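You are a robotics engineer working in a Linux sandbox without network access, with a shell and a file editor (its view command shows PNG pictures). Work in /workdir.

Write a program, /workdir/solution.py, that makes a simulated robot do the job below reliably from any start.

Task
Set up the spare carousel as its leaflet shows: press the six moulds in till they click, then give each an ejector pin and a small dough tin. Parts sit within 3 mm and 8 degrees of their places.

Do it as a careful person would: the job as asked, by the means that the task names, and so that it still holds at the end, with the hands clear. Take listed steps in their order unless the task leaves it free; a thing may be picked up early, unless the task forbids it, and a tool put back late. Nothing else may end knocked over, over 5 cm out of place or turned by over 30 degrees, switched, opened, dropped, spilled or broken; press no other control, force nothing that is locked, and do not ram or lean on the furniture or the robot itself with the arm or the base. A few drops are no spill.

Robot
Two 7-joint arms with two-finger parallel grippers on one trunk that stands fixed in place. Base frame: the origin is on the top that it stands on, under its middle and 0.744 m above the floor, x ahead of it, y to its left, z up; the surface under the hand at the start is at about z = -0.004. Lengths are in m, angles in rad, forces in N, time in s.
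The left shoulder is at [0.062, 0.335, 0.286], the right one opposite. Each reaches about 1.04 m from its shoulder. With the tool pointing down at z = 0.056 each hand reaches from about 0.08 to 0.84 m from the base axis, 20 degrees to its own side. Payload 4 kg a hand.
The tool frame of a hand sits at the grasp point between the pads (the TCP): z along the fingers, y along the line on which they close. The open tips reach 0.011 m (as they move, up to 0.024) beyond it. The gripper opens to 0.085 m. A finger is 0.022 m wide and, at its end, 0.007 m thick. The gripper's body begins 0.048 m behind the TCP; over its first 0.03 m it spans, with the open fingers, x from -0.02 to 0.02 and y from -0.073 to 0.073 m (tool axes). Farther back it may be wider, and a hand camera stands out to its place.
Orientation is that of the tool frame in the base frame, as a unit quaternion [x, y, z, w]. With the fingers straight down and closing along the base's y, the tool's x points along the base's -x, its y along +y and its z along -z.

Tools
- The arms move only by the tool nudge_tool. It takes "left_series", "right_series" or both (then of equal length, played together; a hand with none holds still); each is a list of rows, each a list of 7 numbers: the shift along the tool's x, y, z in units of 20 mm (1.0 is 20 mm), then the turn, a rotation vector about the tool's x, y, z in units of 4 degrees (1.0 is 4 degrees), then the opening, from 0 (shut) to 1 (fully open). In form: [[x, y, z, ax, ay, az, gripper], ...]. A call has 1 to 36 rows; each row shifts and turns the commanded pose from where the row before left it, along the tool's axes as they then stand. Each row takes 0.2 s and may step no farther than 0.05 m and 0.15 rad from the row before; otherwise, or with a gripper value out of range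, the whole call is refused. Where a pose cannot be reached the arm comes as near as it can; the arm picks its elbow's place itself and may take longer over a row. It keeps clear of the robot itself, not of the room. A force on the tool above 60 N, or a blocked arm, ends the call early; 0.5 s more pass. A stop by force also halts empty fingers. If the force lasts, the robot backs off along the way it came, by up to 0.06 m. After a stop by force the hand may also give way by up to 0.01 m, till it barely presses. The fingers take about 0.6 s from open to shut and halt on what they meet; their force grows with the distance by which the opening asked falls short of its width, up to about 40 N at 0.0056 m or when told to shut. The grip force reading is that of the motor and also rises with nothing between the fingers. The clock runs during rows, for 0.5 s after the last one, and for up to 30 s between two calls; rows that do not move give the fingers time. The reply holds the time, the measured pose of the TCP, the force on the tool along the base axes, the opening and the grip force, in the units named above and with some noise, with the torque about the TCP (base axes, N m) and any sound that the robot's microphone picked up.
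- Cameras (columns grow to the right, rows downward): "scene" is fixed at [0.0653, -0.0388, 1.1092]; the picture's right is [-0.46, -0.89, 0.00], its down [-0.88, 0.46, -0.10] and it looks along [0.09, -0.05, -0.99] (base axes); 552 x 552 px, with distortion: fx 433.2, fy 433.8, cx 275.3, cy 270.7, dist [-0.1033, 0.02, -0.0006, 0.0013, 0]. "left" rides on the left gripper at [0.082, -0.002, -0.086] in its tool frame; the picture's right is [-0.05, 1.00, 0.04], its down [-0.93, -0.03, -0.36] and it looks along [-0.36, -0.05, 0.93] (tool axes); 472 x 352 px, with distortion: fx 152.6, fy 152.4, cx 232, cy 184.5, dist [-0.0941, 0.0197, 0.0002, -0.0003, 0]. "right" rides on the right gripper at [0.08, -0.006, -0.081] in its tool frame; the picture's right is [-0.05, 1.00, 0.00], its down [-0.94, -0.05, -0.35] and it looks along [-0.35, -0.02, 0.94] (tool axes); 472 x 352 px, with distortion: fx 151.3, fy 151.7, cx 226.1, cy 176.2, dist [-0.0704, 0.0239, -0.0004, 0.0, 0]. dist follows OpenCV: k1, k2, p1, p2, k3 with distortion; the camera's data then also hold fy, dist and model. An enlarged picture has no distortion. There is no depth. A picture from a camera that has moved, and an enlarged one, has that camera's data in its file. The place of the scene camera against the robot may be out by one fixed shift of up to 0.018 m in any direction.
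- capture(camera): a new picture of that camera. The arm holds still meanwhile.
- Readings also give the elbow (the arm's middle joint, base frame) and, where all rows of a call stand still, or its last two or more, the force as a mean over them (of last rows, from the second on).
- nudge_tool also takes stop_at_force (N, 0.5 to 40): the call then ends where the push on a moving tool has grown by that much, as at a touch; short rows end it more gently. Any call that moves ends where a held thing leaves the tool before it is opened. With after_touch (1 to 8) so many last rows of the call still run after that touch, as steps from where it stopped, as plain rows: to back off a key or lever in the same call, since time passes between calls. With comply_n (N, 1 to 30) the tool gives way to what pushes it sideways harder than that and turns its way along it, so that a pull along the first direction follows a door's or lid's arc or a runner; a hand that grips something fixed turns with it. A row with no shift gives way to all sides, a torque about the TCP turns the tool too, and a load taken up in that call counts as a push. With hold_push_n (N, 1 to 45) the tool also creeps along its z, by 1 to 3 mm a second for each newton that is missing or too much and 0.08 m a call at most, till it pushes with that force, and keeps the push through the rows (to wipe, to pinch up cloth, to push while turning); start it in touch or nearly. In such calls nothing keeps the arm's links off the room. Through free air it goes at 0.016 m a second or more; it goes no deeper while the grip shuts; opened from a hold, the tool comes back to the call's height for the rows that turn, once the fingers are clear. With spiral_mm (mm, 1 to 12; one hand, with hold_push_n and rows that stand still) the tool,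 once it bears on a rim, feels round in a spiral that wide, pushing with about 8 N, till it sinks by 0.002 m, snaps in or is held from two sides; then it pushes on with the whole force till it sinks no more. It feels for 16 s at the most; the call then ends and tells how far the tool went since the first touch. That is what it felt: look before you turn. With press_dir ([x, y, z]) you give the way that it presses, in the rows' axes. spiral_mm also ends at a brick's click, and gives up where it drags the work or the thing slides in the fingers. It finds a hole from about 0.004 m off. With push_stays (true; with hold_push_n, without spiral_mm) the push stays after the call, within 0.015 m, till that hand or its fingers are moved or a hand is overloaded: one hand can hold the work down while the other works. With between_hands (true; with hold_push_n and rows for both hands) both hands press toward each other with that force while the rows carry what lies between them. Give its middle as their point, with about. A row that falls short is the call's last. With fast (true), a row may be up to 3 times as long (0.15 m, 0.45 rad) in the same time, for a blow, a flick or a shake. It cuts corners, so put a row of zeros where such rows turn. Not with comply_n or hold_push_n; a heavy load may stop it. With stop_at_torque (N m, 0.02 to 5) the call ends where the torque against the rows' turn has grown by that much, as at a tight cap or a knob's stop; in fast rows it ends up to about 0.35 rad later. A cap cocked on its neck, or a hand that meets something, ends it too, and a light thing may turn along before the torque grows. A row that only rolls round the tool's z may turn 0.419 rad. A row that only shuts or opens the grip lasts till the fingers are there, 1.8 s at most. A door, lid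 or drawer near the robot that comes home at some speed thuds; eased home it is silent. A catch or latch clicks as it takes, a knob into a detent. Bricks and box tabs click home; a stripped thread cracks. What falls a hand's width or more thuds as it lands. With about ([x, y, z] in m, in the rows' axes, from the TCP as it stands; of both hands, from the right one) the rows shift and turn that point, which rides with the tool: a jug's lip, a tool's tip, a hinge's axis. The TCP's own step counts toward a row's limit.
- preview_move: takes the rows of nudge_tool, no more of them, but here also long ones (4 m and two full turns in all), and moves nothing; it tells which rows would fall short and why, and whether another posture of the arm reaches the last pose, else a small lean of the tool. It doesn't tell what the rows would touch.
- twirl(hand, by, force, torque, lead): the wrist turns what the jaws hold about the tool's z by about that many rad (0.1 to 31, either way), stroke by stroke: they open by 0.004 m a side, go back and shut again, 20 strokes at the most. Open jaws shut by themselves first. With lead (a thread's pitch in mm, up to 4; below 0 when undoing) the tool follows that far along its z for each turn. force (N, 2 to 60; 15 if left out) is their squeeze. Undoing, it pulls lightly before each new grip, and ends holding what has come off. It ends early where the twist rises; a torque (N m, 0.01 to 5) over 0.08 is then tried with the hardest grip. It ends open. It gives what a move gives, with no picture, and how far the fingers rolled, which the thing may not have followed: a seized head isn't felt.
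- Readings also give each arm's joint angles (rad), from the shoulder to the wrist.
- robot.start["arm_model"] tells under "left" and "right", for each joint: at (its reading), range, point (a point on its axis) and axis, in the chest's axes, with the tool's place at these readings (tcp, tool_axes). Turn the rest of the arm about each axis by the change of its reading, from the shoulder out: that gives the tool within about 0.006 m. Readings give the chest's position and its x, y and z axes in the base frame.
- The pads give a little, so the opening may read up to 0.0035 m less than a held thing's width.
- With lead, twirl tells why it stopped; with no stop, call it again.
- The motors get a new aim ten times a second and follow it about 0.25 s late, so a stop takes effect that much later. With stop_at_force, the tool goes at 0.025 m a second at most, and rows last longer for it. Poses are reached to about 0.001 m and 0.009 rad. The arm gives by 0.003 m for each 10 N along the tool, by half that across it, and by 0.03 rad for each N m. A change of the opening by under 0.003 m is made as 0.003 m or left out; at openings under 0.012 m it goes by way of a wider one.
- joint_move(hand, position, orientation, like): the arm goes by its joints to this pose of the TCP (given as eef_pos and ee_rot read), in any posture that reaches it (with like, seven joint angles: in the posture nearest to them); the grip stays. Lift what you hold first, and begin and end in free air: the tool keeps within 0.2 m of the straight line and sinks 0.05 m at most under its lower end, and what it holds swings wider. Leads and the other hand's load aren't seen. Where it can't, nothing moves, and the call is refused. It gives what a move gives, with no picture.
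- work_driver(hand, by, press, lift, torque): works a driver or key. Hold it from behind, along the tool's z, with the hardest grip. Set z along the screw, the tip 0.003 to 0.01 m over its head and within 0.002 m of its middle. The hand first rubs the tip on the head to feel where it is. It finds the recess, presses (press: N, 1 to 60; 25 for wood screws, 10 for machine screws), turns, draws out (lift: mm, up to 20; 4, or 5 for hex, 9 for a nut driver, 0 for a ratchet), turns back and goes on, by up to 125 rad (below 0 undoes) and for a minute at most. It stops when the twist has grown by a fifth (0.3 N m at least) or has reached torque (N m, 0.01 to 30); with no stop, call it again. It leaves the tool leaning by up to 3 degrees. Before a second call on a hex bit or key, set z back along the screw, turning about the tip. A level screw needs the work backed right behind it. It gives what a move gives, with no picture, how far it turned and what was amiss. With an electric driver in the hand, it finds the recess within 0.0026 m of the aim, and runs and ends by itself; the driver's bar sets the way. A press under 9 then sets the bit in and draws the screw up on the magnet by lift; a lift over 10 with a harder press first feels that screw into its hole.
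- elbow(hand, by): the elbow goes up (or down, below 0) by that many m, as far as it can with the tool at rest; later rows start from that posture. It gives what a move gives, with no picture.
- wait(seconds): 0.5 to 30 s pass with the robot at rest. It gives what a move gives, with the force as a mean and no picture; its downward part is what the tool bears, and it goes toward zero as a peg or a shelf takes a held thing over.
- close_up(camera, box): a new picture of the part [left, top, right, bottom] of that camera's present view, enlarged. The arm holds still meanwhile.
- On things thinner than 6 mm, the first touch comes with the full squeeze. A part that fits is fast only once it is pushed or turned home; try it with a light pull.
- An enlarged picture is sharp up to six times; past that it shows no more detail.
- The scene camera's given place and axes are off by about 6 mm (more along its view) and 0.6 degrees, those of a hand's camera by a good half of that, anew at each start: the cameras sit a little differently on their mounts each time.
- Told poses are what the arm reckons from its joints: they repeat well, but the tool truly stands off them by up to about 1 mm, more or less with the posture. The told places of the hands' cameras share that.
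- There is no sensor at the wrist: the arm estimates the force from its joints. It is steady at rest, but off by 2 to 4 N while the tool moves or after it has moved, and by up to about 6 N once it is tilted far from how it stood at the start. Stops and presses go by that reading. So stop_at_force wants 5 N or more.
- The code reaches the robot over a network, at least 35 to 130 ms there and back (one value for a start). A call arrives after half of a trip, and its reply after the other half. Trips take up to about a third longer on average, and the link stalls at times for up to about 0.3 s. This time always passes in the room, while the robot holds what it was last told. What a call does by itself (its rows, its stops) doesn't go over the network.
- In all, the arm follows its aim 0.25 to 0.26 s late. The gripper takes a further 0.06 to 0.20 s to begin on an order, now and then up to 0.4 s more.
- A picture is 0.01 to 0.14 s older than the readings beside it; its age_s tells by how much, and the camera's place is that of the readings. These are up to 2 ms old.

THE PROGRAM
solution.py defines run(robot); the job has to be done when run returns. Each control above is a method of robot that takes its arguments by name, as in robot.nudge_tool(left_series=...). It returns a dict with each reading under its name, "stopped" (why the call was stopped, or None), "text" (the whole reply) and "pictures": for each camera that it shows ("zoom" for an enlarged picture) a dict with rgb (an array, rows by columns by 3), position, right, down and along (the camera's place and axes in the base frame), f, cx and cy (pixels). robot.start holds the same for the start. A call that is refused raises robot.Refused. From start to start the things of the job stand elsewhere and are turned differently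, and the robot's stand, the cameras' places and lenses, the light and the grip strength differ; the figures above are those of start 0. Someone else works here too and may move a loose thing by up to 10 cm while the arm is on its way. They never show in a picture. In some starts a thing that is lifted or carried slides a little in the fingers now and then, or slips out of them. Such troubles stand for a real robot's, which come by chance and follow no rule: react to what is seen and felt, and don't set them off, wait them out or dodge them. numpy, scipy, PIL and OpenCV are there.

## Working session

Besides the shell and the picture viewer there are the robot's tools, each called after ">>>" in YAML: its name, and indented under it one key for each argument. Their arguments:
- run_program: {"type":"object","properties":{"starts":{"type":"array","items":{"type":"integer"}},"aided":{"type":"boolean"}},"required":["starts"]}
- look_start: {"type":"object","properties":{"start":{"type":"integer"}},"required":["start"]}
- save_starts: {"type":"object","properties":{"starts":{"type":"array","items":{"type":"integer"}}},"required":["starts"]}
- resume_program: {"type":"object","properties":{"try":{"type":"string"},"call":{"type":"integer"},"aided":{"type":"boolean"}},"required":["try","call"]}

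Start 0 reads:
t: 0.0
left_eef_pos: [0.4594, 0.0255, 0.3608]
left_ee_rot: [-0.001, 1.0, 0.0, 0.0]
left_wrist_force: [0.0, 0.0, 0.0]
left_torque: [0.0, 0.0, 0.0]
left_opening: 0.0852
left_grasp_force: 0.0
left_joint angles: [0.412, 0.501, -0.447, 1.072, 0.209, 1.611, 2.34]
left_elbow: [0.246, 0.2561, 0.656]
right_eef_pos: [0.4162, -0.47, 0.2946]
right_ee_rot: [0.002, 1.0, -0.001, 0.0]
right_wrist_force: [0.0, 0.0, 0.0]
right_torque: [0.0, 0.0, 0.0]
right_opening: 0.0852
right_grasp_force: 0.1
right_joint angles: [0.307, 0.243, 0.864, 1.7, -0.188, 1.286, -2.55]
right_elbow: [0.163, -0.305, 0.6928]
chest position: [0.0002, 0.0001, 0.2859]
chest axes: [[1.0, -0.0004, 0.0], [0.0004, 1.0, 0.0], [0.0, 0.0, 1.0]]
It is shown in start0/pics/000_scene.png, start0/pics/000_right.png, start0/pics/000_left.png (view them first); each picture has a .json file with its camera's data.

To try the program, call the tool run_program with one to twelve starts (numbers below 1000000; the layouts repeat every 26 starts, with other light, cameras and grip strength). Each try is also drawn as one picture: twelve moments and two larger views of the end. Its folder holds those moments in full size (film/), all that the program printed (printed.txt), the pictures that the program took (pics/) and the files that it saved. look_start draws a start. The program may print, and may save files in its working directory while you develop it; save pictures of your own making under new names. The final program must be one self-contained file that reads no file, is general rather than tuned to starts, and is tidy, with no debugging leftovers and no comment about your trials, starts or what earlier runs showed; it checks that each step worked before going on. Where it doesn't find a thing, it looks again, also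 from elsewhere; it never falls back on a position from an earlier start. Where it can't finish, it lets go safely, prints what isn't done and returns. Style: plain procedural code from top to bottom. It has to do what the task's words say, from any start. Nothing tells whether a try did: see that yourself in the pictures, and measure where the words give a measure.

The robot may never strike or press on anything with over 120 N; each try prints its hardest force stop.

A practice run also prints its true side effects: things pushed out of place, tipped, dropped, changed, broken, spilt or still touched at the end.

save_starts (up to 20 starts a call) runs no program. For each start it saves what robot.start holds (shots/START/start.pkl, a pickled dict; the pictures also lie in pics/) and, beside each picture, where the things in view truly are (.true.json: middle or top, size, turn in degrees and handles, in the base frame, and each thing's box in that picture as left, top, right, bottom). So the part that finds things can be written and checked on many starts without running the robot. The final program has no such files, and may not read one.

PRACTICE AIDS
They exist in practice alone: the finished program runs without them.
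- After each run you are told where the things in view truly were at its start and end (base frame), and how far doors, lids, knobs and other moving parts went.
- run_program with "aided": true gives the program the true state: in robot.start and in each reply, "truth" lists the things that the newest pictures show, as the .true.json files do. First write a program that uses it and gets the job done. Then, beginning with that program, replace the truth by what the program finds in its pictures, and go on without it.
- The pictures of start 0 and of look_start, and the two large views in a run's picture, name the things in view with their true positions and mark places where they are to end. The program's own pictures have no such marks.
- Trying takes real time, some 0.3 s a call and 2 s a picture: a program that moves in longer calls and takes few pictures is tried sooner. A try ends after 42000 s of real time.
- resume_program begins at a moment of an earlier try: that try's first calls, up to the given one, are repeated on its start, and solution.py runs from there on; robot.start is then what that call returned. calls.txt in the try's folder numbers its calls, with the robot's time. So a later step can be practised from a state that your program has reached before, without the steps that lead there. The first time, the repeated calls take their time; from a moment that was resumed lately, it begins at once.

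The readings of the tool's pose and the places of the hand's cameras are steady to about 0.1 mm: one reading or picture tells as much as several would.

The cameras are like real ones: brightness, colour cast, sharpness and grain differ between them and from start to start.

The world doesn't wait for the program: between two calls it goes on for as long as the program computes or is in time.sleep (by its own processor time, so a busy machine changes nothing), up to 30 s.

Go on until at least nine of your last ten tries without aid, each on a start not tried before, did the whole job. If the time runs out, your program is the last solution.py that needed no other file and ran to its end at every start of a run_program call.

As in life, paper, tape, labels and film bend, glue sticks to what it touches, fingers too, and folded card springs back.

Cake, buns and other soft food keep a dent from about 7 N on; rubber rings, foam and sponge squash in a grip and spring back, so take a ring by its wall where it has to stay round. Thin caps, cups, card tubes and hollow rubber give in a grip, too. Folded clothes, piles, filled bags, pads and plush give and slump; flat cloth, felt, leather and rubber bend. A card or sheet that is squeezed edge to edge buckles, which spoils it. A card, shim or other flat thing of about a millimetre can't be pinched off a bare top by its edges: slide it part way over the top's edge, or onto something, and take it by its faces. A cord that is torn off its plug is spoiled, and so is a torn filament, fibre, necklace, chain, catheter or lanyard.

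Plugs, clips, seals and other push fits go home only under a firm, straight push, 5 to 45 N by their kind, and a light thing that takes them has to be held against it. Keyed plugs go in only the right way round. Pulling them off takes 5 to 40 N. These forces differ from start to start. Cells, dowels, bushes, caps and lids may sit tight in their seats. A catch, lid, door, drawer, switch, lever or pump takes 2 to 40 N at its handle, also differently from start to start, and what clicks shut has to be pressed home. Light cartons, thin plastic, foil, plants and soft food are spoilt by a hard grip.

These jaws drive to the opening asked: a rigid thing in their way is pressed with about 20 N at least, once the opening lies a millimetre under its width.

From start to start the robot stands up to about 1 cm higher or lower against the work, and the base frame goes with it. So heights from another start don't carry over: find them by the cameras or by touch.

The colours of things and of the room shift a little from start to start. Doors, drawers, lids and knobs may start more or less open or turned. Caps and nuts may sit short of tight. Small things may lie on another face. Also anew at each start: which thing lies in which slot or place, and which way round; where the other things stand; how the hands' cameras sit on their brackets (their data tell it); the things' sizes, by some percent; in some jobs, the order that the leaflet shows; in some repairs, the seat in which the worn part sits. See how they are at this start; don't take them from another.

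```bash
cd /workdir; ls -laR . | head -50; cat start0/pics/*.json; nproc; python3 -c "import cv2,scipy,numpy;print(cv2.__version__,scipy.__version__,numpy.__version__)"
```

```text
.:
total 16
drwxr-xr-x  4 agent agent 4096 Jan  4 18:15 .
drwxr-xr-x 22 root  root  4096 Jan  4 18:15 ..
drwxr-xr-x  2 agent agent 4096 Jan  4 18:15 pics
drwxr-xr-x  3 agent agent 4096 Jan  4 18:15 start0

./pics:
total 8
drwxr-xr-x 2 agent agent 4096 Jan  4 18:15 .
drwxr-xr-x 4 agent agent 4096 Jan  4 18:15 ..

./start0:
total 12
drwxr-xr-x 3 agent agent 4096 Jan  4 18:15 .
drwxr-xr-x 4 agent agent 4096 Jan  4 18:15 ..
drwxr-xr-x 2 agent agent 4096 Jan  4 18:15 pics

./start0/pics:
total 984
drwxr-xr-x 2 agent agent   4096 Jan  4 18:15 .
drwxr-xr-x 3 agent agent   4096 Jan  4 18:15 ..
-rw-r--r-- 1 agent agent    277 Jan  1  1970 000_left.json
-rw-r--r-- 1 agent agent 267784 Jan  1  1970 000_left.png
-rw-r--r-- 1 agent agent    271 Jan  1  1970 000_right.json
-rw-r--r-- 1 agent agent 269355 Jan  1  1970 000_right.png
-rw-r--r-- 1 agent agent    274 Jan  1  1970 000_scene.json
-rw-r--r-- 1 agent agent 444286 Jan  1  1970 000_scene.png
{"position": [0.3769, 0.0237, 0.4462], "right": [0.047, 0.9983, -0.0364], "down": [0.9332, -0.0309, 0.3581], "along": [0.3563, -0.0508, -0.933], "f": 152.6, "cx": 232.0, "cy": 184.5, "fy": 152.4, "dist": [-0.0941, 0.0197, 0.0002, -0.0003, 0], "model": "radial", "age_s": 0.044}{"position": [0.3366, -0.4756, 0.3757], "right": [0.0566, 0.9984, 0.0], "down": [0.9354, -0.053, 0.3494], "along": [0.3489, -0.0197, -0.937], "f": 151.3, "cx": 226.1, "cy": 176.2, "fy": 151.7, "dist": [-0.0704, 0.0239, -0.0004, 0.0, 0], "model": "radial", "age_s": 0.032}{"position": [0.0653, -0.0388, 1.1092], "right": [-0.459, -0.8884, 0.0], "down": [-0.8835, 0.4565, -0.1047], "along": [0.093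, -0.0481, -0.9945], "f": 433.2, "cx": 275.3, "cy": 270.7, "fy": 433.8, "dist": [-0.1033, 0.02, -0.0006, 0.0013, 0], "model": "radial", "age_s": 0.04}2
4.12.0 1.16.1 2.3.5
```

View /workdir/start0/pics/000_scene.png

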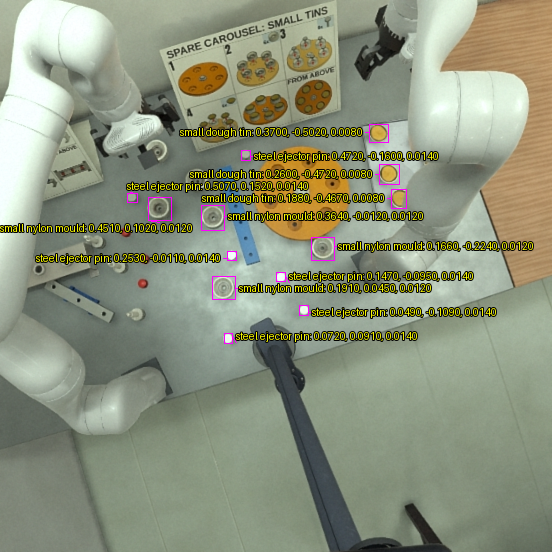

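View /workdir/start0/pics/000_right.png

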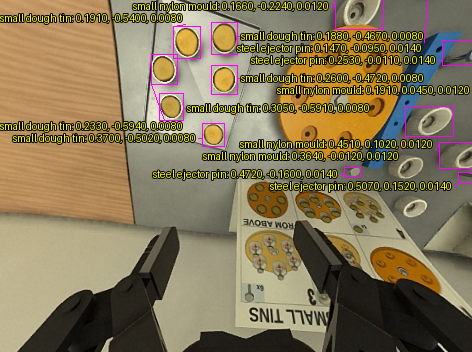

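View /workdir/start0/pics/000_left.png

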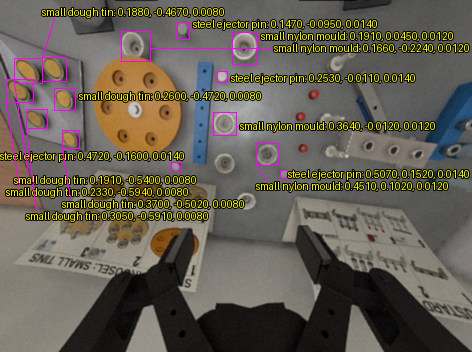

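>>> save_starts:
  starts: [0,1,2,3,4,5,6,7,8,9,10,11,12,13,14,15,16,17,18,19]

```text
shots/0: start.pkl, pics/000_scene.true.json, pics/000_right.true.json, pics/000_left.true.json
shots/1: start.pkl, pics/000_scene.true.json, pics/000_right.true.json, pics/000_left.true.json
shots/2: start.pkl, pics/000_scene.true.json, pics/000_right.true.json, pics/000_left.true.json
shots/3: start.pkl, pics/000_scene.true.json, pics/000_right.true.json, pics/000_left.true.json
shots/4: start.pkl, pics/000_scene.true.json, pics/000_right.true.json, pics/000_left.true.json
shots/5: start.pkl, pics/000_scene.true.json, pics/000_right.true.json, pics/000_left.true.json
shots/6: start.pkl, pics/000_scene.true.json, pics/000_right.true.json, pics/000_left.true.json
shots/7: start.pkl, pics/000_scene.true.json, pics/000_right.true.json, pics/000_left.true.json
shots/8: start.pkl, pics/000_scene.true.json, pics/000_right.true.json, pics/000_left.true.json
shots/9: start.pkl, pics/000_scene.true.json, pics/000_right.true.json, pics/000_left.true.json
shots/10: start.pkl, pics/000_scene.true.json, pics/000_right.true.json, pics/000_left.true.json
shots/11: start.pkl, pics/000_scene.true.json, pics/000_right.true.json, pics/000_left.true.json
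shots/12: start.pkl, pics/000_scene.true.json, pics/000_right.true.json, pics/000_left.true.json
shots/13: start.pkl, pics/000_scene.true.json, pics/000_right.true.json, pics/000_left.true.json
shots/14: start.pkl, pics/000_scene.true.json, pics/000_right.true.json, pics/000_left.true.json
shots/15: start.pkl, pics/000_scene.true.json, pics/000_right.true.json, pics/000_left.true.json
shots/16: start.pkl, pics/000_scene.true.json, pics/000_right.true.json, pics/000_left.true.json
shots/17: start.pkl, pics/000_scene.true.json, pics/000_right.true.json, pics/000_left.true.json
shots/18: start.pkl, pics/000_scene.true.json, pics/000_right.true.json, pics/000_left.true.json
shots/19: start.pkl, pics/000_scene.true.json, pics/000_right.true.json, pics/000_left.true.json
```

>>> save_starts:
  starts: [20,21,22,23,24,25]

```text
shots/20: start.pkl, pics/000_scene.true.json, pics/000_right.true.json, pics/000_left.true.json
shots/21: start.pkl, pics/000_scene.true.json, pics/000_right.true.json, pics/000_left.true.json
shots/22: start.pkl, pics/000_scene.true.json, pics/000_right.true.json, pics/000_left.true.json
shots/23: start.pkl, pics/000_scene.true.json, pics/000_right.true.json, pics/000_left.true.json
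shots/24: start.pkl, pics/000_scene.true.json, pics/000_right.true.json, pics/000_left.true.json
shots/25: start.pkl, pics/000_scene.true.json, pics/000_right.true.json, pics/000_left.true.json
```

```bash
cd /workdir; ls -R shots/0; cat shots/0/pics/*.true.json; python3 -c "
import pickle
s=pickle.load(open('shots/0/start.pkl','rb'))
for k,v in s.items():
    if k=='pictures':
        for c,p in v.items(): print(c,{a:(b if a!='rgb' else b.shape) for a,b in p.items()})
    else: print(k,v)
"
```

```text
shots/0:
pics
start.pkl

shots/0/pics:
000_left.json
000_left.png
000_left.true.json
000_right.json
000_right.png
000_right.true.json
000_scene.json
000_scene.png
000_scene.true.json
{"time_s": 0.0, "things": [{"name": "steel ejector pin", "centre": [0.072, 0.091, 0.014], "size": [0.023, 0.022, 0.037], "yaw": -92.0, "tilt": 0, "foot_top_z": [-0.004, 0.033]}, {"name": "small dough tin", "centre": [0.188, -0.467, 0.008], "size": [0.052, 0.05, 0.017], "yaw": 22.0, "tilt": 0, "foot_top_z": [0.0, 0.016], "box": [42, 57, 66, 81]}, {"name": "steel ejector pin", "centre": [0.472, -0.16, 0.014], "size": [0.023, 0.022, 0.037], "yaw": 128.0, "tilt": 0, "foot_top_z": [-0.004, 0.033], "box": [171, 162, 181, 171]}, {"name": "small dough tin", "centre": [0.191, -0.54, 0.008], "size": [0.052, 0.05, 0.017], "yaw": 1.0, "tilt": 0, "foot_top_z": [0.0, 0.016], "box": [14, 58, 42, 83]}, {"name": "steel ejector pin", "centre": [0.049, -0.109, 0.014], "size": [0.023, 0.022, 0.037], "yaw": 3.0, "tilt": 0, "foot_top_z": [-0.004, 0.033]}, {"name": "small dough tin", "centre": [0.26, -0.472, 0.008], "size": [0.052, 0.05, 0.017], "yaw": 121.0, "tilt": 0, "foot_top_z": [0.0, 0.016], "box": [54, 88, 75, 110]}, {"name": "steel ejector pin", "centre": [0.147, -0.095, 0.014], "size": [0.023, 0.022, 0.037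], "yaw": -144.0, "tilt": 0, "foot_top_z": [-0.004, 0.033], "box": [177, 22, 189, 39]}, {"name": "small dough tin", "centre": [0.233, -0.594, 0.008], "size": [0.052, 0.05, 0.017], "yaw": 75.0, "tilt": 0, "foot_top_z": [0.0, 0.016], "box": [6, 79, 33, 102]}, {"name": "steel ejector pin", "centre": [0.253, -0.011, 0.014], "size": [0.023, 0.022, 0.037], "yaw": 170.0, "tilt": 0, "foot_top_z": [-0.004, 0.033], "box": [217, 71, 227, 82]}, {"name": "small dough tin", "centre": [0.37, -0.502, 0.008], "size": [0.052, 0.05, 0.017], "yaw": -14.0, "tilt": 0, "foot_top_z": [0.0, 0.016], "box": [62, 130, 79, 148]}, {"name": "steel ejector pin", "centre": [0.507, 0.152, 0.014], "size": [0.023, 0.022, 0.037], "yaw": 154.0, "tilt": 0, "foot_top_z": [-0.004, 0.033], "box": [280, 170, 288, 178]}, {"name": "small dough tin", "centre": [0.305, -0.591, 0.008], "size": [0.052, 0.05, 0.017], "yaw": -2.0, "tilt": 0, "foot_top_z": [0.0, 0.016], "box": [26, 109, 47, 128]}, {"name": "small nylon mould", "centre": [0.166, -0.224, 0.012], "size": [0.054, 0.056, 0.033], "yaw": 70.0, "tilt": 0, "foot_top_z": [-0.004, 0.029], "box": [121, 31, 150, 61]}, {"name": "small nylon mould", "centre": [0.191, 0.045, 0.012], "size": [0.054, 0.056, 0.033], "yaw": 6.0, "tilt": 0, "foot_top_z": [-0.004, 0.029], "box": [232, 32, 257, 64]}, {"name": "small nylon mould", "centre": [0.364, -0.012, 0.012], "size": [0.054, 0.056, 0.033], "yaw": -133.0, "tilt": 0, "foot_top_z": [-0.004, 0.029], "box": [213, 112, 236, 135]}, {"name": "small nylon mould", "centre": [0.451, 0.102, 0.012], "size": [0.054, 0.056, 0.033], "yaw": -175.0, "tilt": 0, "foot_top_z": [-0.004, 0.029], "box": [256, 143, 278, 165]}]}{"time_s": 0.0, "things": [{"name": "steel ejector pin", "centre": [0.072, 0.091, 0.014], "size": [0.023, 0.022, 0.037], "yaw":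 -92.0, "tilt": 0, "foot_top_z": [-0.004, 0.033]}, {"name": "small dough tin", "centre": [0.188, -0.467, 0.008], "size": [0.052, 0.05, 0.017], "yaw": 22.0, "tilt": 0, "foot_top_z": [0.0, 0.016], "box": [211, 22, 237, 54]}, {"name": "steel ejector pin", "centre": [0.472, -0.16, 0.014], "size": [0.023, 0.022, 0.037], "yaw": 128.0, "tilt": 0, "foot_top_z": [-0.004, 0.033], "box": [344, 167, 360, 176]}, {"name": "small dough tin", "centre": [0.191, -0.54, 0.008], "size": [0.052, 0.05, 0.017], "yaw": 1.0, "tilt": 0, "foot_top_z": [0.0, 0.016], "box": [173, 26, 200, 58]}, {"name": "steel ejector pin", "centre": [0.049, -0.109, 0.014], "size": [0.023, 0.022, 0.037], "yaw": 3.0, "tilt": 0, "foot_top_z": [-0.004, 0.033]}, {"name": "small dough tin", "centre": [0.26, -0.472, 0.008], "size": [0.052, 0.05, 0.017], "yaw": 121.0, "tilt": 0, "foot_top_z": [0.0, 0.016], "box": [211, 65, 237, 94]}, {"name": "steel ejector pin", "centre": [0.147, -0.095, 0.014], "size": [0.023, 0.022, 0.037], "yaw": -144.0, "tilt": 0, "foot_top_z": [-0.004, 0.033], "box": [428, -46, 488, -6]}, {"name": "small dough tin", "centre": [0.233, -0.594, 0.008], "size": [0.052, 0.05, 0.017], "yaw": 75.0, "tilt": 0, "foot_top_z": [0.0, 0.016], "box": [151, 54, 177, 84]}, {"name": "steel ejector pin", "centre": [0.253, -0.011, 0.014], "size": [0.023, 0.022, 0.037], "yaw": 170.0, "tilt": 0, "foot_top_z": [-0.004, 0.033], "box": [442, 40, 495, 65]}, {"name": "small dough tin", "centre": [0.37, -0.502, 0.008], "size": [0.052, 0.05, 0.017], "yaw": -14.0, "tilt": 0, "foot_top_z": [0.0, 0.016], "box": [202, 123, 224, 146]}, {"name": "steel ejector pin", "centre": [0.507, 0.152, 0.014], "size": [0.023, 0.022, 0.037], "yaw": 154.0, "tilt": 0, "foot_top_z": [-0.004, 0.033], "box": [458, 172, 495, 183]}, {"name": "small dough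 tin", "centre": [0.305, -0.591, 0.008], "size": [0.052, 0.05, 0.017], "yaw": -2.0, "tilt": 0, "foot_top_z": [0.0, 0.016], "box": [159, 93, 183, 120]}, {"name": "small nylon mould", "centre": [0.166, -0.224, 0.012], "size": [0.054, 0.056, 0.033], "yaw": 70.0, "tilt": 0, "foot_top_z": [-0.004, 0.029], "box": [335, -21, 383, 29]}, {"name": "small nylon mould", "centre": [0.191, 0.045, 0.012], "size": [0.054, 0.056, 0.033], "yaw": 6.0, "tilt": 0, "foot_top_z": [-0.004, 0.029], "box": [499, -17, 531, 28]}, {"name": "small nylon mould", "centre": [0.364, -0.012, 0.012], "size": [0.054, 0.056, 0.033], "yaw": -133.0, "tilt": 0, "foot_top_z": [-0.004, 0.029], "box": [405, 106, 453, 136]}, {"name": "small nylon mould", "centre": [0.451, 0.102, 0.012], "size": [0.054, 0.056, 0.033], "yaw": -175.0, "tilt": 0, "foot_top_z": [-0.004, 0.029], "box": [439, 142, 494, 168]}]}{"time_s": 0.0, "things": [{"name": "steel ejector pin", "centre": [0.072, 0.091, 0.014], "size": [0.023, 0.022, 0.037], "yaw": -92.0, "tilt": 0, "foot_top_z": [-0.004, 0.033], "box": [224, 333, 232, 343]}, {"name": "small dough tin", "centre": [0.188, -0.467, 0.008], "size": [0.052, 0.05, 0.017], "yaw": 22.0, "tilt": 0, "foot_top_z": [0.0, 0.016], "box": [391, 189, 406, 208]}, {"name": "steel ejector pin", "centre": [0.472, -0.16, 0.014], "size": [0.023, 0.022, 0.037], "yaw": 128.0, "tilt": 0, "foot_top_z": [-0.004, 0.033], "box": [241, 150, 250, 160]}, {"name": "small dough tin", "centre": [0.191, -0.54, 0.008], "size": [0.052, 0.05, 0.017], "yaw": 1.0, "tilt": 0, "foot_top_z": [0.0, 0.016]}, {"name": "steel ejector pin", "centre": [0.049, -0.109, 0.014], "size": [0.023, 0.022, 0.037], "yaw": 3.0, "tilt": 0, "foot_top_z": [-0.004, 0.033], "box": [299, 305, 308, 315]}, {"name": "small dough tin", "centre": [0.26, -0.472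, 0.008], "size": [0.052, 0.05, 0.017], "yaw": 121.0, "tilt": 0, "foot_top_z": [0.0, 0.016], "box": [379, 164, 399, 184]}, {"name": "steel ejector pin", "centre": [0.147, -0.095, 0.014], "size": [0.023, 0.022, 0.037], "yaw": -144.0, "tilt": 0, "foot_top_z": [-0.004, 0.033], "box": [276, 272, 285, 281]}, {"name": "small dough tin", "centre": [0.233, -0.594, 0.008], "size": [0.052, 0.05, 0.017], "yaw": 75.0, "tilt": 0, "foot_top_z": [0.0, 0.016]}, {"name": "steel ejector pin", "centre": [0.253, -0.011, 0.014], "size": [0.023, 0.022, 0.037], "yaw": 170.0, "tilt": 0, "foot_top_z": [-0.004, 0.033], "box": [227, 251, 236, 260]}, {"name": "small dough tin", "centre": [0.37, -0.502, 0.008], "size": [0.052, 0.05, 0.017], "yaw": -14.0, "tilt": 0, "foot_top_z": [0.0, 0.016], "box": [369, 124, 388, 142]}, {"name": "steel ejector pin", "centre": [0.507, 0.152, 0.014], "size": [0.023, 0.022, 0.037], "yaw": 154.0, "tilt": 0, "foot_top_z": [-0.004, 0.033], "box": [127, 193, 137, 202]}, {"name": "small dough tin", "centre": [0.305, -0.591, 0.008], "size": [0.052, 0.05, 0.017], "yaw": -2.0, "tilt": 0, "foot_top_z": [0.0, 0.016]}, {"name": "small nylon mould", "centre": [0.166, -0.224, 0.012], "size": [0.054, 0.056, 0.033], "yaw": 70.0, "tilt": 0, "foot_top_z": [-0.004, 0.029], "box": [311, 237, 334, 260]}, {"name": "small nylon mould", "centre": [0.191, 0.045, 0.012], "size": [0.054, 0.056, 0.033], "yaw": 6.0, "tilt": 0, "foot_top_z": [-0.004, 0.029], "box": [212, 276, 235, 299]}, {"name": "small nylon mould", "centre": [0.364, -0.012, 0.012], "size": [0.054, 0.056, 0.033], "yaw": -133.0, "tilt": 0, "foot_top_z": [-0.004, 0.029], "box": [201, 205, 224, 230]}, {"name": "small nylon mould", "centre": [0.451, 0.102, 0.012], "size": [0.054, 0.056, 0.033], "yaw": -175.0, "tilt": 0, "foot_top_z":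 [-0.004, 0.029], "box": [148, 197, 171, 220]}]}stopped None
text t: 0.0
left_eef_pos: [0.4594, 0.0255, 0.3608]
left_ee_rot: [-0.001, 1.0, 0.0, 0.0]
left_wrist_force: [0.0, 0.0, 0.0]
left_torque: [0.0, 0.0, 0.0]
left_opening: 0.0852
left_grasp_force: 0.0
left_joint angles: [0.412, 0.501, -0.447, 1.072, 0.209, 1.611, 2.34]
left_elbow: [0.246, 0.2561, 0.656]
right_eef_pos: [0.4162, -0.47, 0.2946]
right_ee_rot: [0.002, 1.0, -0.001, 0.0]
right_wrist_force: [0.0, 0.0, 0.0]
right_torque: [0.0, 0.0, 0.0]
right_opening: 0.0852
right_grasp_force: 0.1
right_joint angles: [0.307, 0.243, 0.864, 1.7, -0.188, 1.286, -2.55]
right_elbow: [0.163, -0.305, 0.6928]
chest position: [0.0002, 0.0001, 0.2859]
chest axes: [[1.0, -0.0004, 0.0], [0.0004, 1.0, 0.0], [0.0, 0.0, 1.0]]
t 0.0
left_eef_pos [0.4594, 0.0255, 0.3608]
left_ee_rot [-0.001, 1.0, 0.0, 0.0]
left_wrist_force [0.0, 0.0, 0.0]
left_torque [0.0, 0.0, 0.0]
left_opening 0.0852
left_grasp_force 0.0
left_joint angles [0.412, 0.501, -0.447, 1.072, 0.209, 1.611, 2.34]
left_elbow [0.246, 0.2561, 0.656]
right_eef_pos [0.4162, -0.47, 0.2946]
right_ee_rot [0.002, 1.0, -0.001, 0.0]
right_wrist_force [0.0, 0.0, 0.0]
right_torque [0.0, 0.0, 0.0]
right_opening 0.0852
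right_grasp_force 0.1
right_joint angles [0.307, 0.243, 0.864, 1.7, -0.188, 1.286, -2.55]
right_elbow [0.163, -0.305, 0.6928]
chest position [0.0002, 0.0001, 0.2859]
chest axes [[1.0, -0.0004, 0.0], [0.0004, 1.0, 0.0], [0.0, 0.0, 1.0]]
scene {'position': array([ 0.0653, -0.0388,  1.1092]), 'right': array([-0.459 , -0.8884,  0.    ]), 'down': array([-0.8835,  0.4565, -0.1047]), 'along': array([ 0.093 , -0.0481, -0.9945]), 'f': 433.2, 'cx': 275.3, 'cy': 270.7, 'fy': 433.8, 'dist': array([-0.1033,  0.02  , -0.0006,  0.0013,  0.    ]), 'model': 'radial', 'age_s': 0.04, 'rgb': (552, 552, 3)}
right {'position': array([ 0.3366, -0.4756,  0.3757]), 'right': array([0.0566, 0.9984, 0.    ]), 'down': array([ 0.9354, -0.053 ,  0.3494]), 'along': array([ 0.3489, -0.0197, -0.937 ]), 'f': 151.3, 'cx': 226.1, 'cy': 176.2, 'fy': 151.7, 'dist': array([-0.0704,  0.0239, -0.0004,  0.    ,  0.    ]), 'model': 'radial', 'age_s': 0.032, 'rgb': (352, 472, 3)}
left {'position': array([0.3769, 0.0237, 0.4462]), 'right': array([ 0.047 ,  0.9983, -0.0364]), 'down': array([ 0.9332, -0.0309,  0.3581]), 'along': array([ 0.3563, -0.0508, -0.933 ]), 'f': 152.6, 'cx': 232.0, 'cy': 184.5, 'fy': 152.4, 'dist': array([-0.0941,  0.0197,  0.0002, -0.0003,  0.    ]), 'model': 'radial', 'age_s': 0.044, 'rgb': (352, 472, 3)}
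arm_model {'left': {'at': [0.41103, 0.50091, -0.44698, 1.07093, 0.20961, 1.61042, 2.33961], 'range': [[-3.05433, 3.05433], [-2.19911, 2.19911], [-3.05433, 3.05433], [0.03491, 2.53073], [-3.05433, 3.05433], [-2.04204, 2.04204], [-3.05433, 3.05433]], 'point': [[0.06, 0.33, -0.1283], [0.0621, 0.3349, 0.0], [0.1573, 0.3004, 0.1846], [0.2454, 0.2557, 0.3704], [0.3859, 0.1019, 0.3801], [0.4595, 0.0259, 0.3844], [0.4595, 0.0257, 0.2169]], 'axis': [[0.0, 0.0, -1.0], [0.3996, 0.9167, 0.0], [0.4403, -0.1919, 0.8771], [0.7079, 0.6751, -0.2076], [0.6957, -0.7172, 0.0403], [0.7177, 0.6963, 0.0003], [0.0007, -0.0003, -1.0]], 'slides': [False, False, False, False, False, False, False], 'tcp': [0.4596, 0.0256, 0.0749], 'tool_axes': [[-1.0, -0.0014, -0.0007], [-0.0014, 1.0, -0.0003], [0.0007, -0.0003, -1.0]]}, 'right': {'at': [0.30683, 0.24243, 0.86376, 1.69978, -0.18937, 1.28631, -2.54923], 'range': [[-3.05433, 3.05433], [-2.19911, 2.19911], [-3.05433, 3.05433], [0.03491, 2.53073], [-3.05433, 3.05433], [-2.04204, 2.04204], [-3.05433, 3.05433]], 'point': [[0.06, -0.33, -0.1283], [0.0616, -0.3351, 0.0], [0.1117, -0.3259, 0.2043], [0.1631, -0.3053, 0.4073], [0.3319, -0.4123, 0.3479], [0.4161, -0.4693, 0.3183], [0.4162, -0.4695, 0.1509]], 'axis': [[0.0, 0.0, 1.0], [-0.302, 0.9533, 0.0], [-0.2288, -0.0725, -0.9708], [0.5074, 0.8422, -0.1825], [-0.7945, 0.5392, 0.2795], [0.5611, 0.8277, -0.0018], [0.0001, 0.0022, 1.0]], 'slides': [False, False, False, False, False, False, False], 'tcp': [0.4162, -0.4698, 0.0088], 'tool_axes': [[-1.0, 0.0034, 0.0], [0.0034, 1.0, -0.0022], [-0.0001, -0.0022, -1.0]]}}
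```

```bash
cd /workdir; mkdir -p dev/v; cat > dev/mont.py <<'E'
import pickle,cv2,numpy as np
for k,g in enumerate([range(0,6),range(6,12),range(12,18),range(18,24),range(24,26)]):
    ims=[]
    for i in g:
        s=pickle.load(open(f'shots/{i}/start.pkl','rb'))
        im=s['pictures']['scene']['rgb'][:,:,::-1].copy()
        im=cv2.resize(im,(600,600))
        cv2.putText(im,str(i),(5,590),0,1,(0,0,255),2); ims.append(im)
    while len(ims)<6: ims.append(ims[0]*0)
    cv2.imwrite(f'dev/v/m{k}.png',np.vstack([np.hstack(ims[:3]),np.hstack(ims[3:])]))
for i in range(26):
    s=pickle.load(open(f'shots/{i}/start.pkl','rb'))
    p=s['pictures']['scene']
    print(i,s['left_eef_pos'],s['left_ee_rot'],s['right_eef_pos'],s['right_ee_rot'],p['position'],p['along'],p['rgb'].shape,p['f'],s['pictures']['left']['f'],s['pictures']['left']['rgb'].shape)
E
python3 dev/mont.py
```

```text
0 [0.4594, 0.0255, 0.3608] [-0.001, 1.0, 0.0, 0.0] [0.4162, -0.47, 0.2946] [0.002, 1.0, -0.001, 0.0] [ 0.0653 -0.0388  1.1092] [ 0.093  -0.0481 -0.9945] (552, 552, 3) 433.2 152.6 (352, 472, 3)
1 [0.4344, 0.1485, 0.3022] [0.001, 1.0, 0.0, -0.001] [0.4979, -0.2174, 0.2825] [0.001, 1.0, 0.001, 0.001] [-0.0304 -0.1462  1.0439] [ 0.2503  0.0531 -0.9667] (552, 552, 3) 542.8 196.2 (352, 472, 3)
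2 [0.4585, -0.0324, 0.3615] [0.0, 1.0, 0.0, 0.0] [0.0675, -0.6803, 0.336] [0.0, 1.0, 0.0, 0.0] [ 0.1022 -0.8371  1.0939] [ 0.2177  0.3658 -0.9049] (552, 552, 3) 448.7 162.4 (352, 472, 3)
3 [0.3688, -0.0744, 0.34] [0.0, 1.0, 0.0, 0.0] [0.0646, -0.8015, 0.282] [0.0, 1.0, 0.0, 0.0] [ 0.0788 -0.8985  1.1084] [ 0.2007  0.3578 -0.912 ] (552, 552, 3) 485.5 146.4 (352, 472, 3)
4 [0.4906, 0.2336, 0.2848] [-0.001, 1.0, 0.0, 0.0] [0.3688, -0.069, 0.3488] [0.0, 1.0, 0.0, -0.001] [-0.0669 -0.0266  1.0802] [ 0.3118  0.0252 -0.9498] (552, 552, 3) 514.3 202.6 (352, 472, 3)
5 [0.4334, 0.1544, 0.2816] [-0.001, 1.0, 0.0, 0.0] [0.5022, -0.2071, 0.275] [0.0, 1.0, 0.0, 0.0] [ 0.0013 -0.1072  1.081 ] [ 0.198   0.0024 -0.9802] (552, 552, 3) 567.8 167.2 (352, 472, 3)
6 [0.5385, 0.0763, 0.2862] [0.0, 1.0, 0.0, 0.0] [0.4604, -0.2906, 0.2767] [0.001, 1.0, 0.0, 0.001] [0.1243 0.1429 1.0159] [ 0.145  -0.2656 -0.9531] (552, 552, 3) 499.6 246.3 (352, 472, 3)
7 [0.3759, -0.0046, 0.2615] [0.001, 1.0, 0.001, 0.0] [0.4339, -0.6144, 0.3227] [0.0, 1.0, 0.0, 0.0] [-0.0086 -0.3435  1.4691] [ 0.1671  0.0138 -0.9858] (552, 552, 3) 645.7 180.9 (352, 472, 3)
8 [0.4448, 0.1147, 0.2601] [0.001, 1.0, 0.0, -0.001] [0.4683, -0.2763, 0.3273] [0.0, 1.0, 0.0, 0.001] [0.0665 0.0541 1.0204] [ 0.1748 -0.2341 -0.9564] (552, 552, 3) 459.5 154.7 (352, 472, 3)
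9 [0.3771, 0.5009, 0.3267] [0.0, 1.0, 0.0, 0.0] [0.3715, 0.0591, 0.2302] [0.0, 1.0, 0.0, 0.0] [0.0121 0.3548 1.3542] [ 0.2017 -0.1666 -0.9652] (552, 552, 3) 671.8 130.8 (352, 472, 3)
10 [0.4595, 0.0035, 0.3664] [0.001, 1.0, 0.0, 0.001] [0.253, -0.7538, 0.2816] [0.0, 1.0, 0.0, 0.0] [-0.1442 -0.0173  1.4403] [ 0.269  -0.0738 -0.9603] (552, 552, 3) 678.5 161.6 (352, 472, 3)
11 [0.458, 0.2932, 0.2595] [0.0, 1.0, 0.0, 0.001] [0.4518, -0.0826, 0.3331] [-0.001, 1.0, 0.0, -0.001] [-0.0884 -0.0559  1.0393] [ 0.2815  0.0146 -0.9595] (552, 552, 3) 578.8 157.4 (352, 472, 3)
12 [0.4592, -0.0318, 0.3636] [0.0, 1.0, 0.0, 0.0] [0.2263, -0.7742, 0.2824] [0.0, 1.0, 0.0, 0.0] [-0.0089 -0.4327  1.1534] [ 0.1954  0.2282 -0.9538] (552, 552, 3) 552.8 142.0 (352, 472, 3)
13 [0.458, 0.0403, 0.3629] [0.0, 1.0, 0.0, 0.0] [0.2516, -0.617, 0.3568] [0.001, 1.0, 0.0, 0.0] [0.075  0.0814 1.041 ] [ 0.1415 -0.2509 -0.9576] (552, 552, 3) 478.6 181.4 (352, 472, 3)
14 [0.4442, 0.5964, 0.3328] [0.0, 1.0, -0.001, 0.001] [0.3762, 0.0039, 0.2824] [0.0, 1.0, 0.0, 0.0] [-0.105   0.2164  1.1289] [ 0.2792 -0.102  -0.9548] (552, 552, 3) 509.5 162.7 (352, 472, 3)
15 [0.4572, -0.0497, 0.3627] [-0.001, 1.0, 0.0, 0.0] [0.1858, -0.6569, 0.3625] [0.0, 1.0, 0.0, 0.0] [-0.1248 -0.3353  1.3765] [ 0.2771  0.0154 -0.9607] (552, 552, 3) 637.0 171.8 (352, 472, 3)
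16 [0.4528, -0.08, 0.3549] [0.0, 1.0, 0.0, 0.0] [0.4982, -0.5672, 0.2706] [0.0, 1.0, 0.0, 0.001] [-0.1572 -0.7112  1.1574] [ 0.3537  0.1227 -0.9273] (552, 552, 3) 502.3 178.4 (352, 472, 3)
17 [0.458, 0.4284, 0.2942] [0.0, 1.0, 0.0, 0.0] [0.3757, 0.0149, 0.3444] [0.0, 1.0, 0.0, 0.0] [-0.1337  0.054   1.0247] [ 0.3572 -0.0518 -0.9326] (552, 552, 3) 573.7 167.9 (352, 472, 3)
18 [0.4352, 0.1493, 0.3011] [-0.001, 1.0, -0.001, 0.0] [0.4628, -0.2851, 0.2977] [0.0, 1.0, -0.001, 0.001] [-0.02    0.024   1.0262] [ 0.295  -0.1121 -0.9489] (552, 552, 3) 555.9 163.8 (352, 472, 3)
19 [0.3716, -0.0597, 0.2323] [-0.001, 1.0, -0.001, 0.0] [0.0619, -0.6761, 0.3468] [0.0, 1.0, 0.0, 0.0] [ 0.1101 -0.5427  1.0743] [ 0.1215  0.0023 -0.9926] (552, 552, 3) 539.1 150.1 (352, 472, 3)
20 [0.3973, 0.2295, 0.2961] [-0.001, 1.0, -0.001, -0.001] [0.4479, -0.1026, 0.2869] [-0.001, 1.0, 0.0, 0.0] [0.09   0.0114 1.0993] [ 0.1038 -0.0227 -0.9943] (552, 552, 3) 574.4 148.0 (352, 472, 3)
21 [0.4572, -0.0507, 0.3659] [0.0, 1.0, 0.0, 0.0] [0.2073, -0.7815, 0.2879] [0.0, 1.0, 0.0, 0.0] [ 0.2422 -0.7717  1.028 ] [ 0.0633  0.3424 -0.9374] (552, 552, 3) 462.8 148.7 (352, 472, 3)
22 [0.4498, 0.3056, 0.319] [-0.001, 1.0, 0.0, 0.0] [0.4539, -0.0749, 0.3456] [0.0, 1.0, 0.0, 0.0] [0.0727 0.0409 1.0768] [ 0.2066 -0.0535 -0.977 ] (552, 552, 3) 499.7 162.3 (352, 472, 3)
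23 [0.4245, 0.1755, 0.3125] [0.0, 1.0, 0.0, 0.0] [0.4207, -0.1857, 0.3365] [-0.001, 1.0, 0.0, 0.0] [0.0645 0.0997 1.0694] [ 0.1186 -0.083  -0.9895] (552, 552, 3) 474.9 158.5 (352, 472, 3)
24 [0.4455, 0.3115, 0.2948] [-0.001, 1.0, 0.0, 0.0] [0.3751, -0.031, 0.3396] [-0.001, 1.0, 0.0, 0.0] [-0.0649  0.0503  1.0679] [ 0.3006 -0.0166 -0.9536] (552, 552, 3) 600.2 185.9 (352, 472, 3)
25 [0.4591, 0.0281, 0.3638] [0.0, 1.0, 0.001, 0.0] [0.5287, -0.4149, 0.2842] [0.0, 1.0, 0.0, 0.0] [-0.2034 -0.2603  1.4073] [ 0.2896  0.0414 -0.9563] (552, 552, 3) 671.0 152.2 (352, 472, 3)
```

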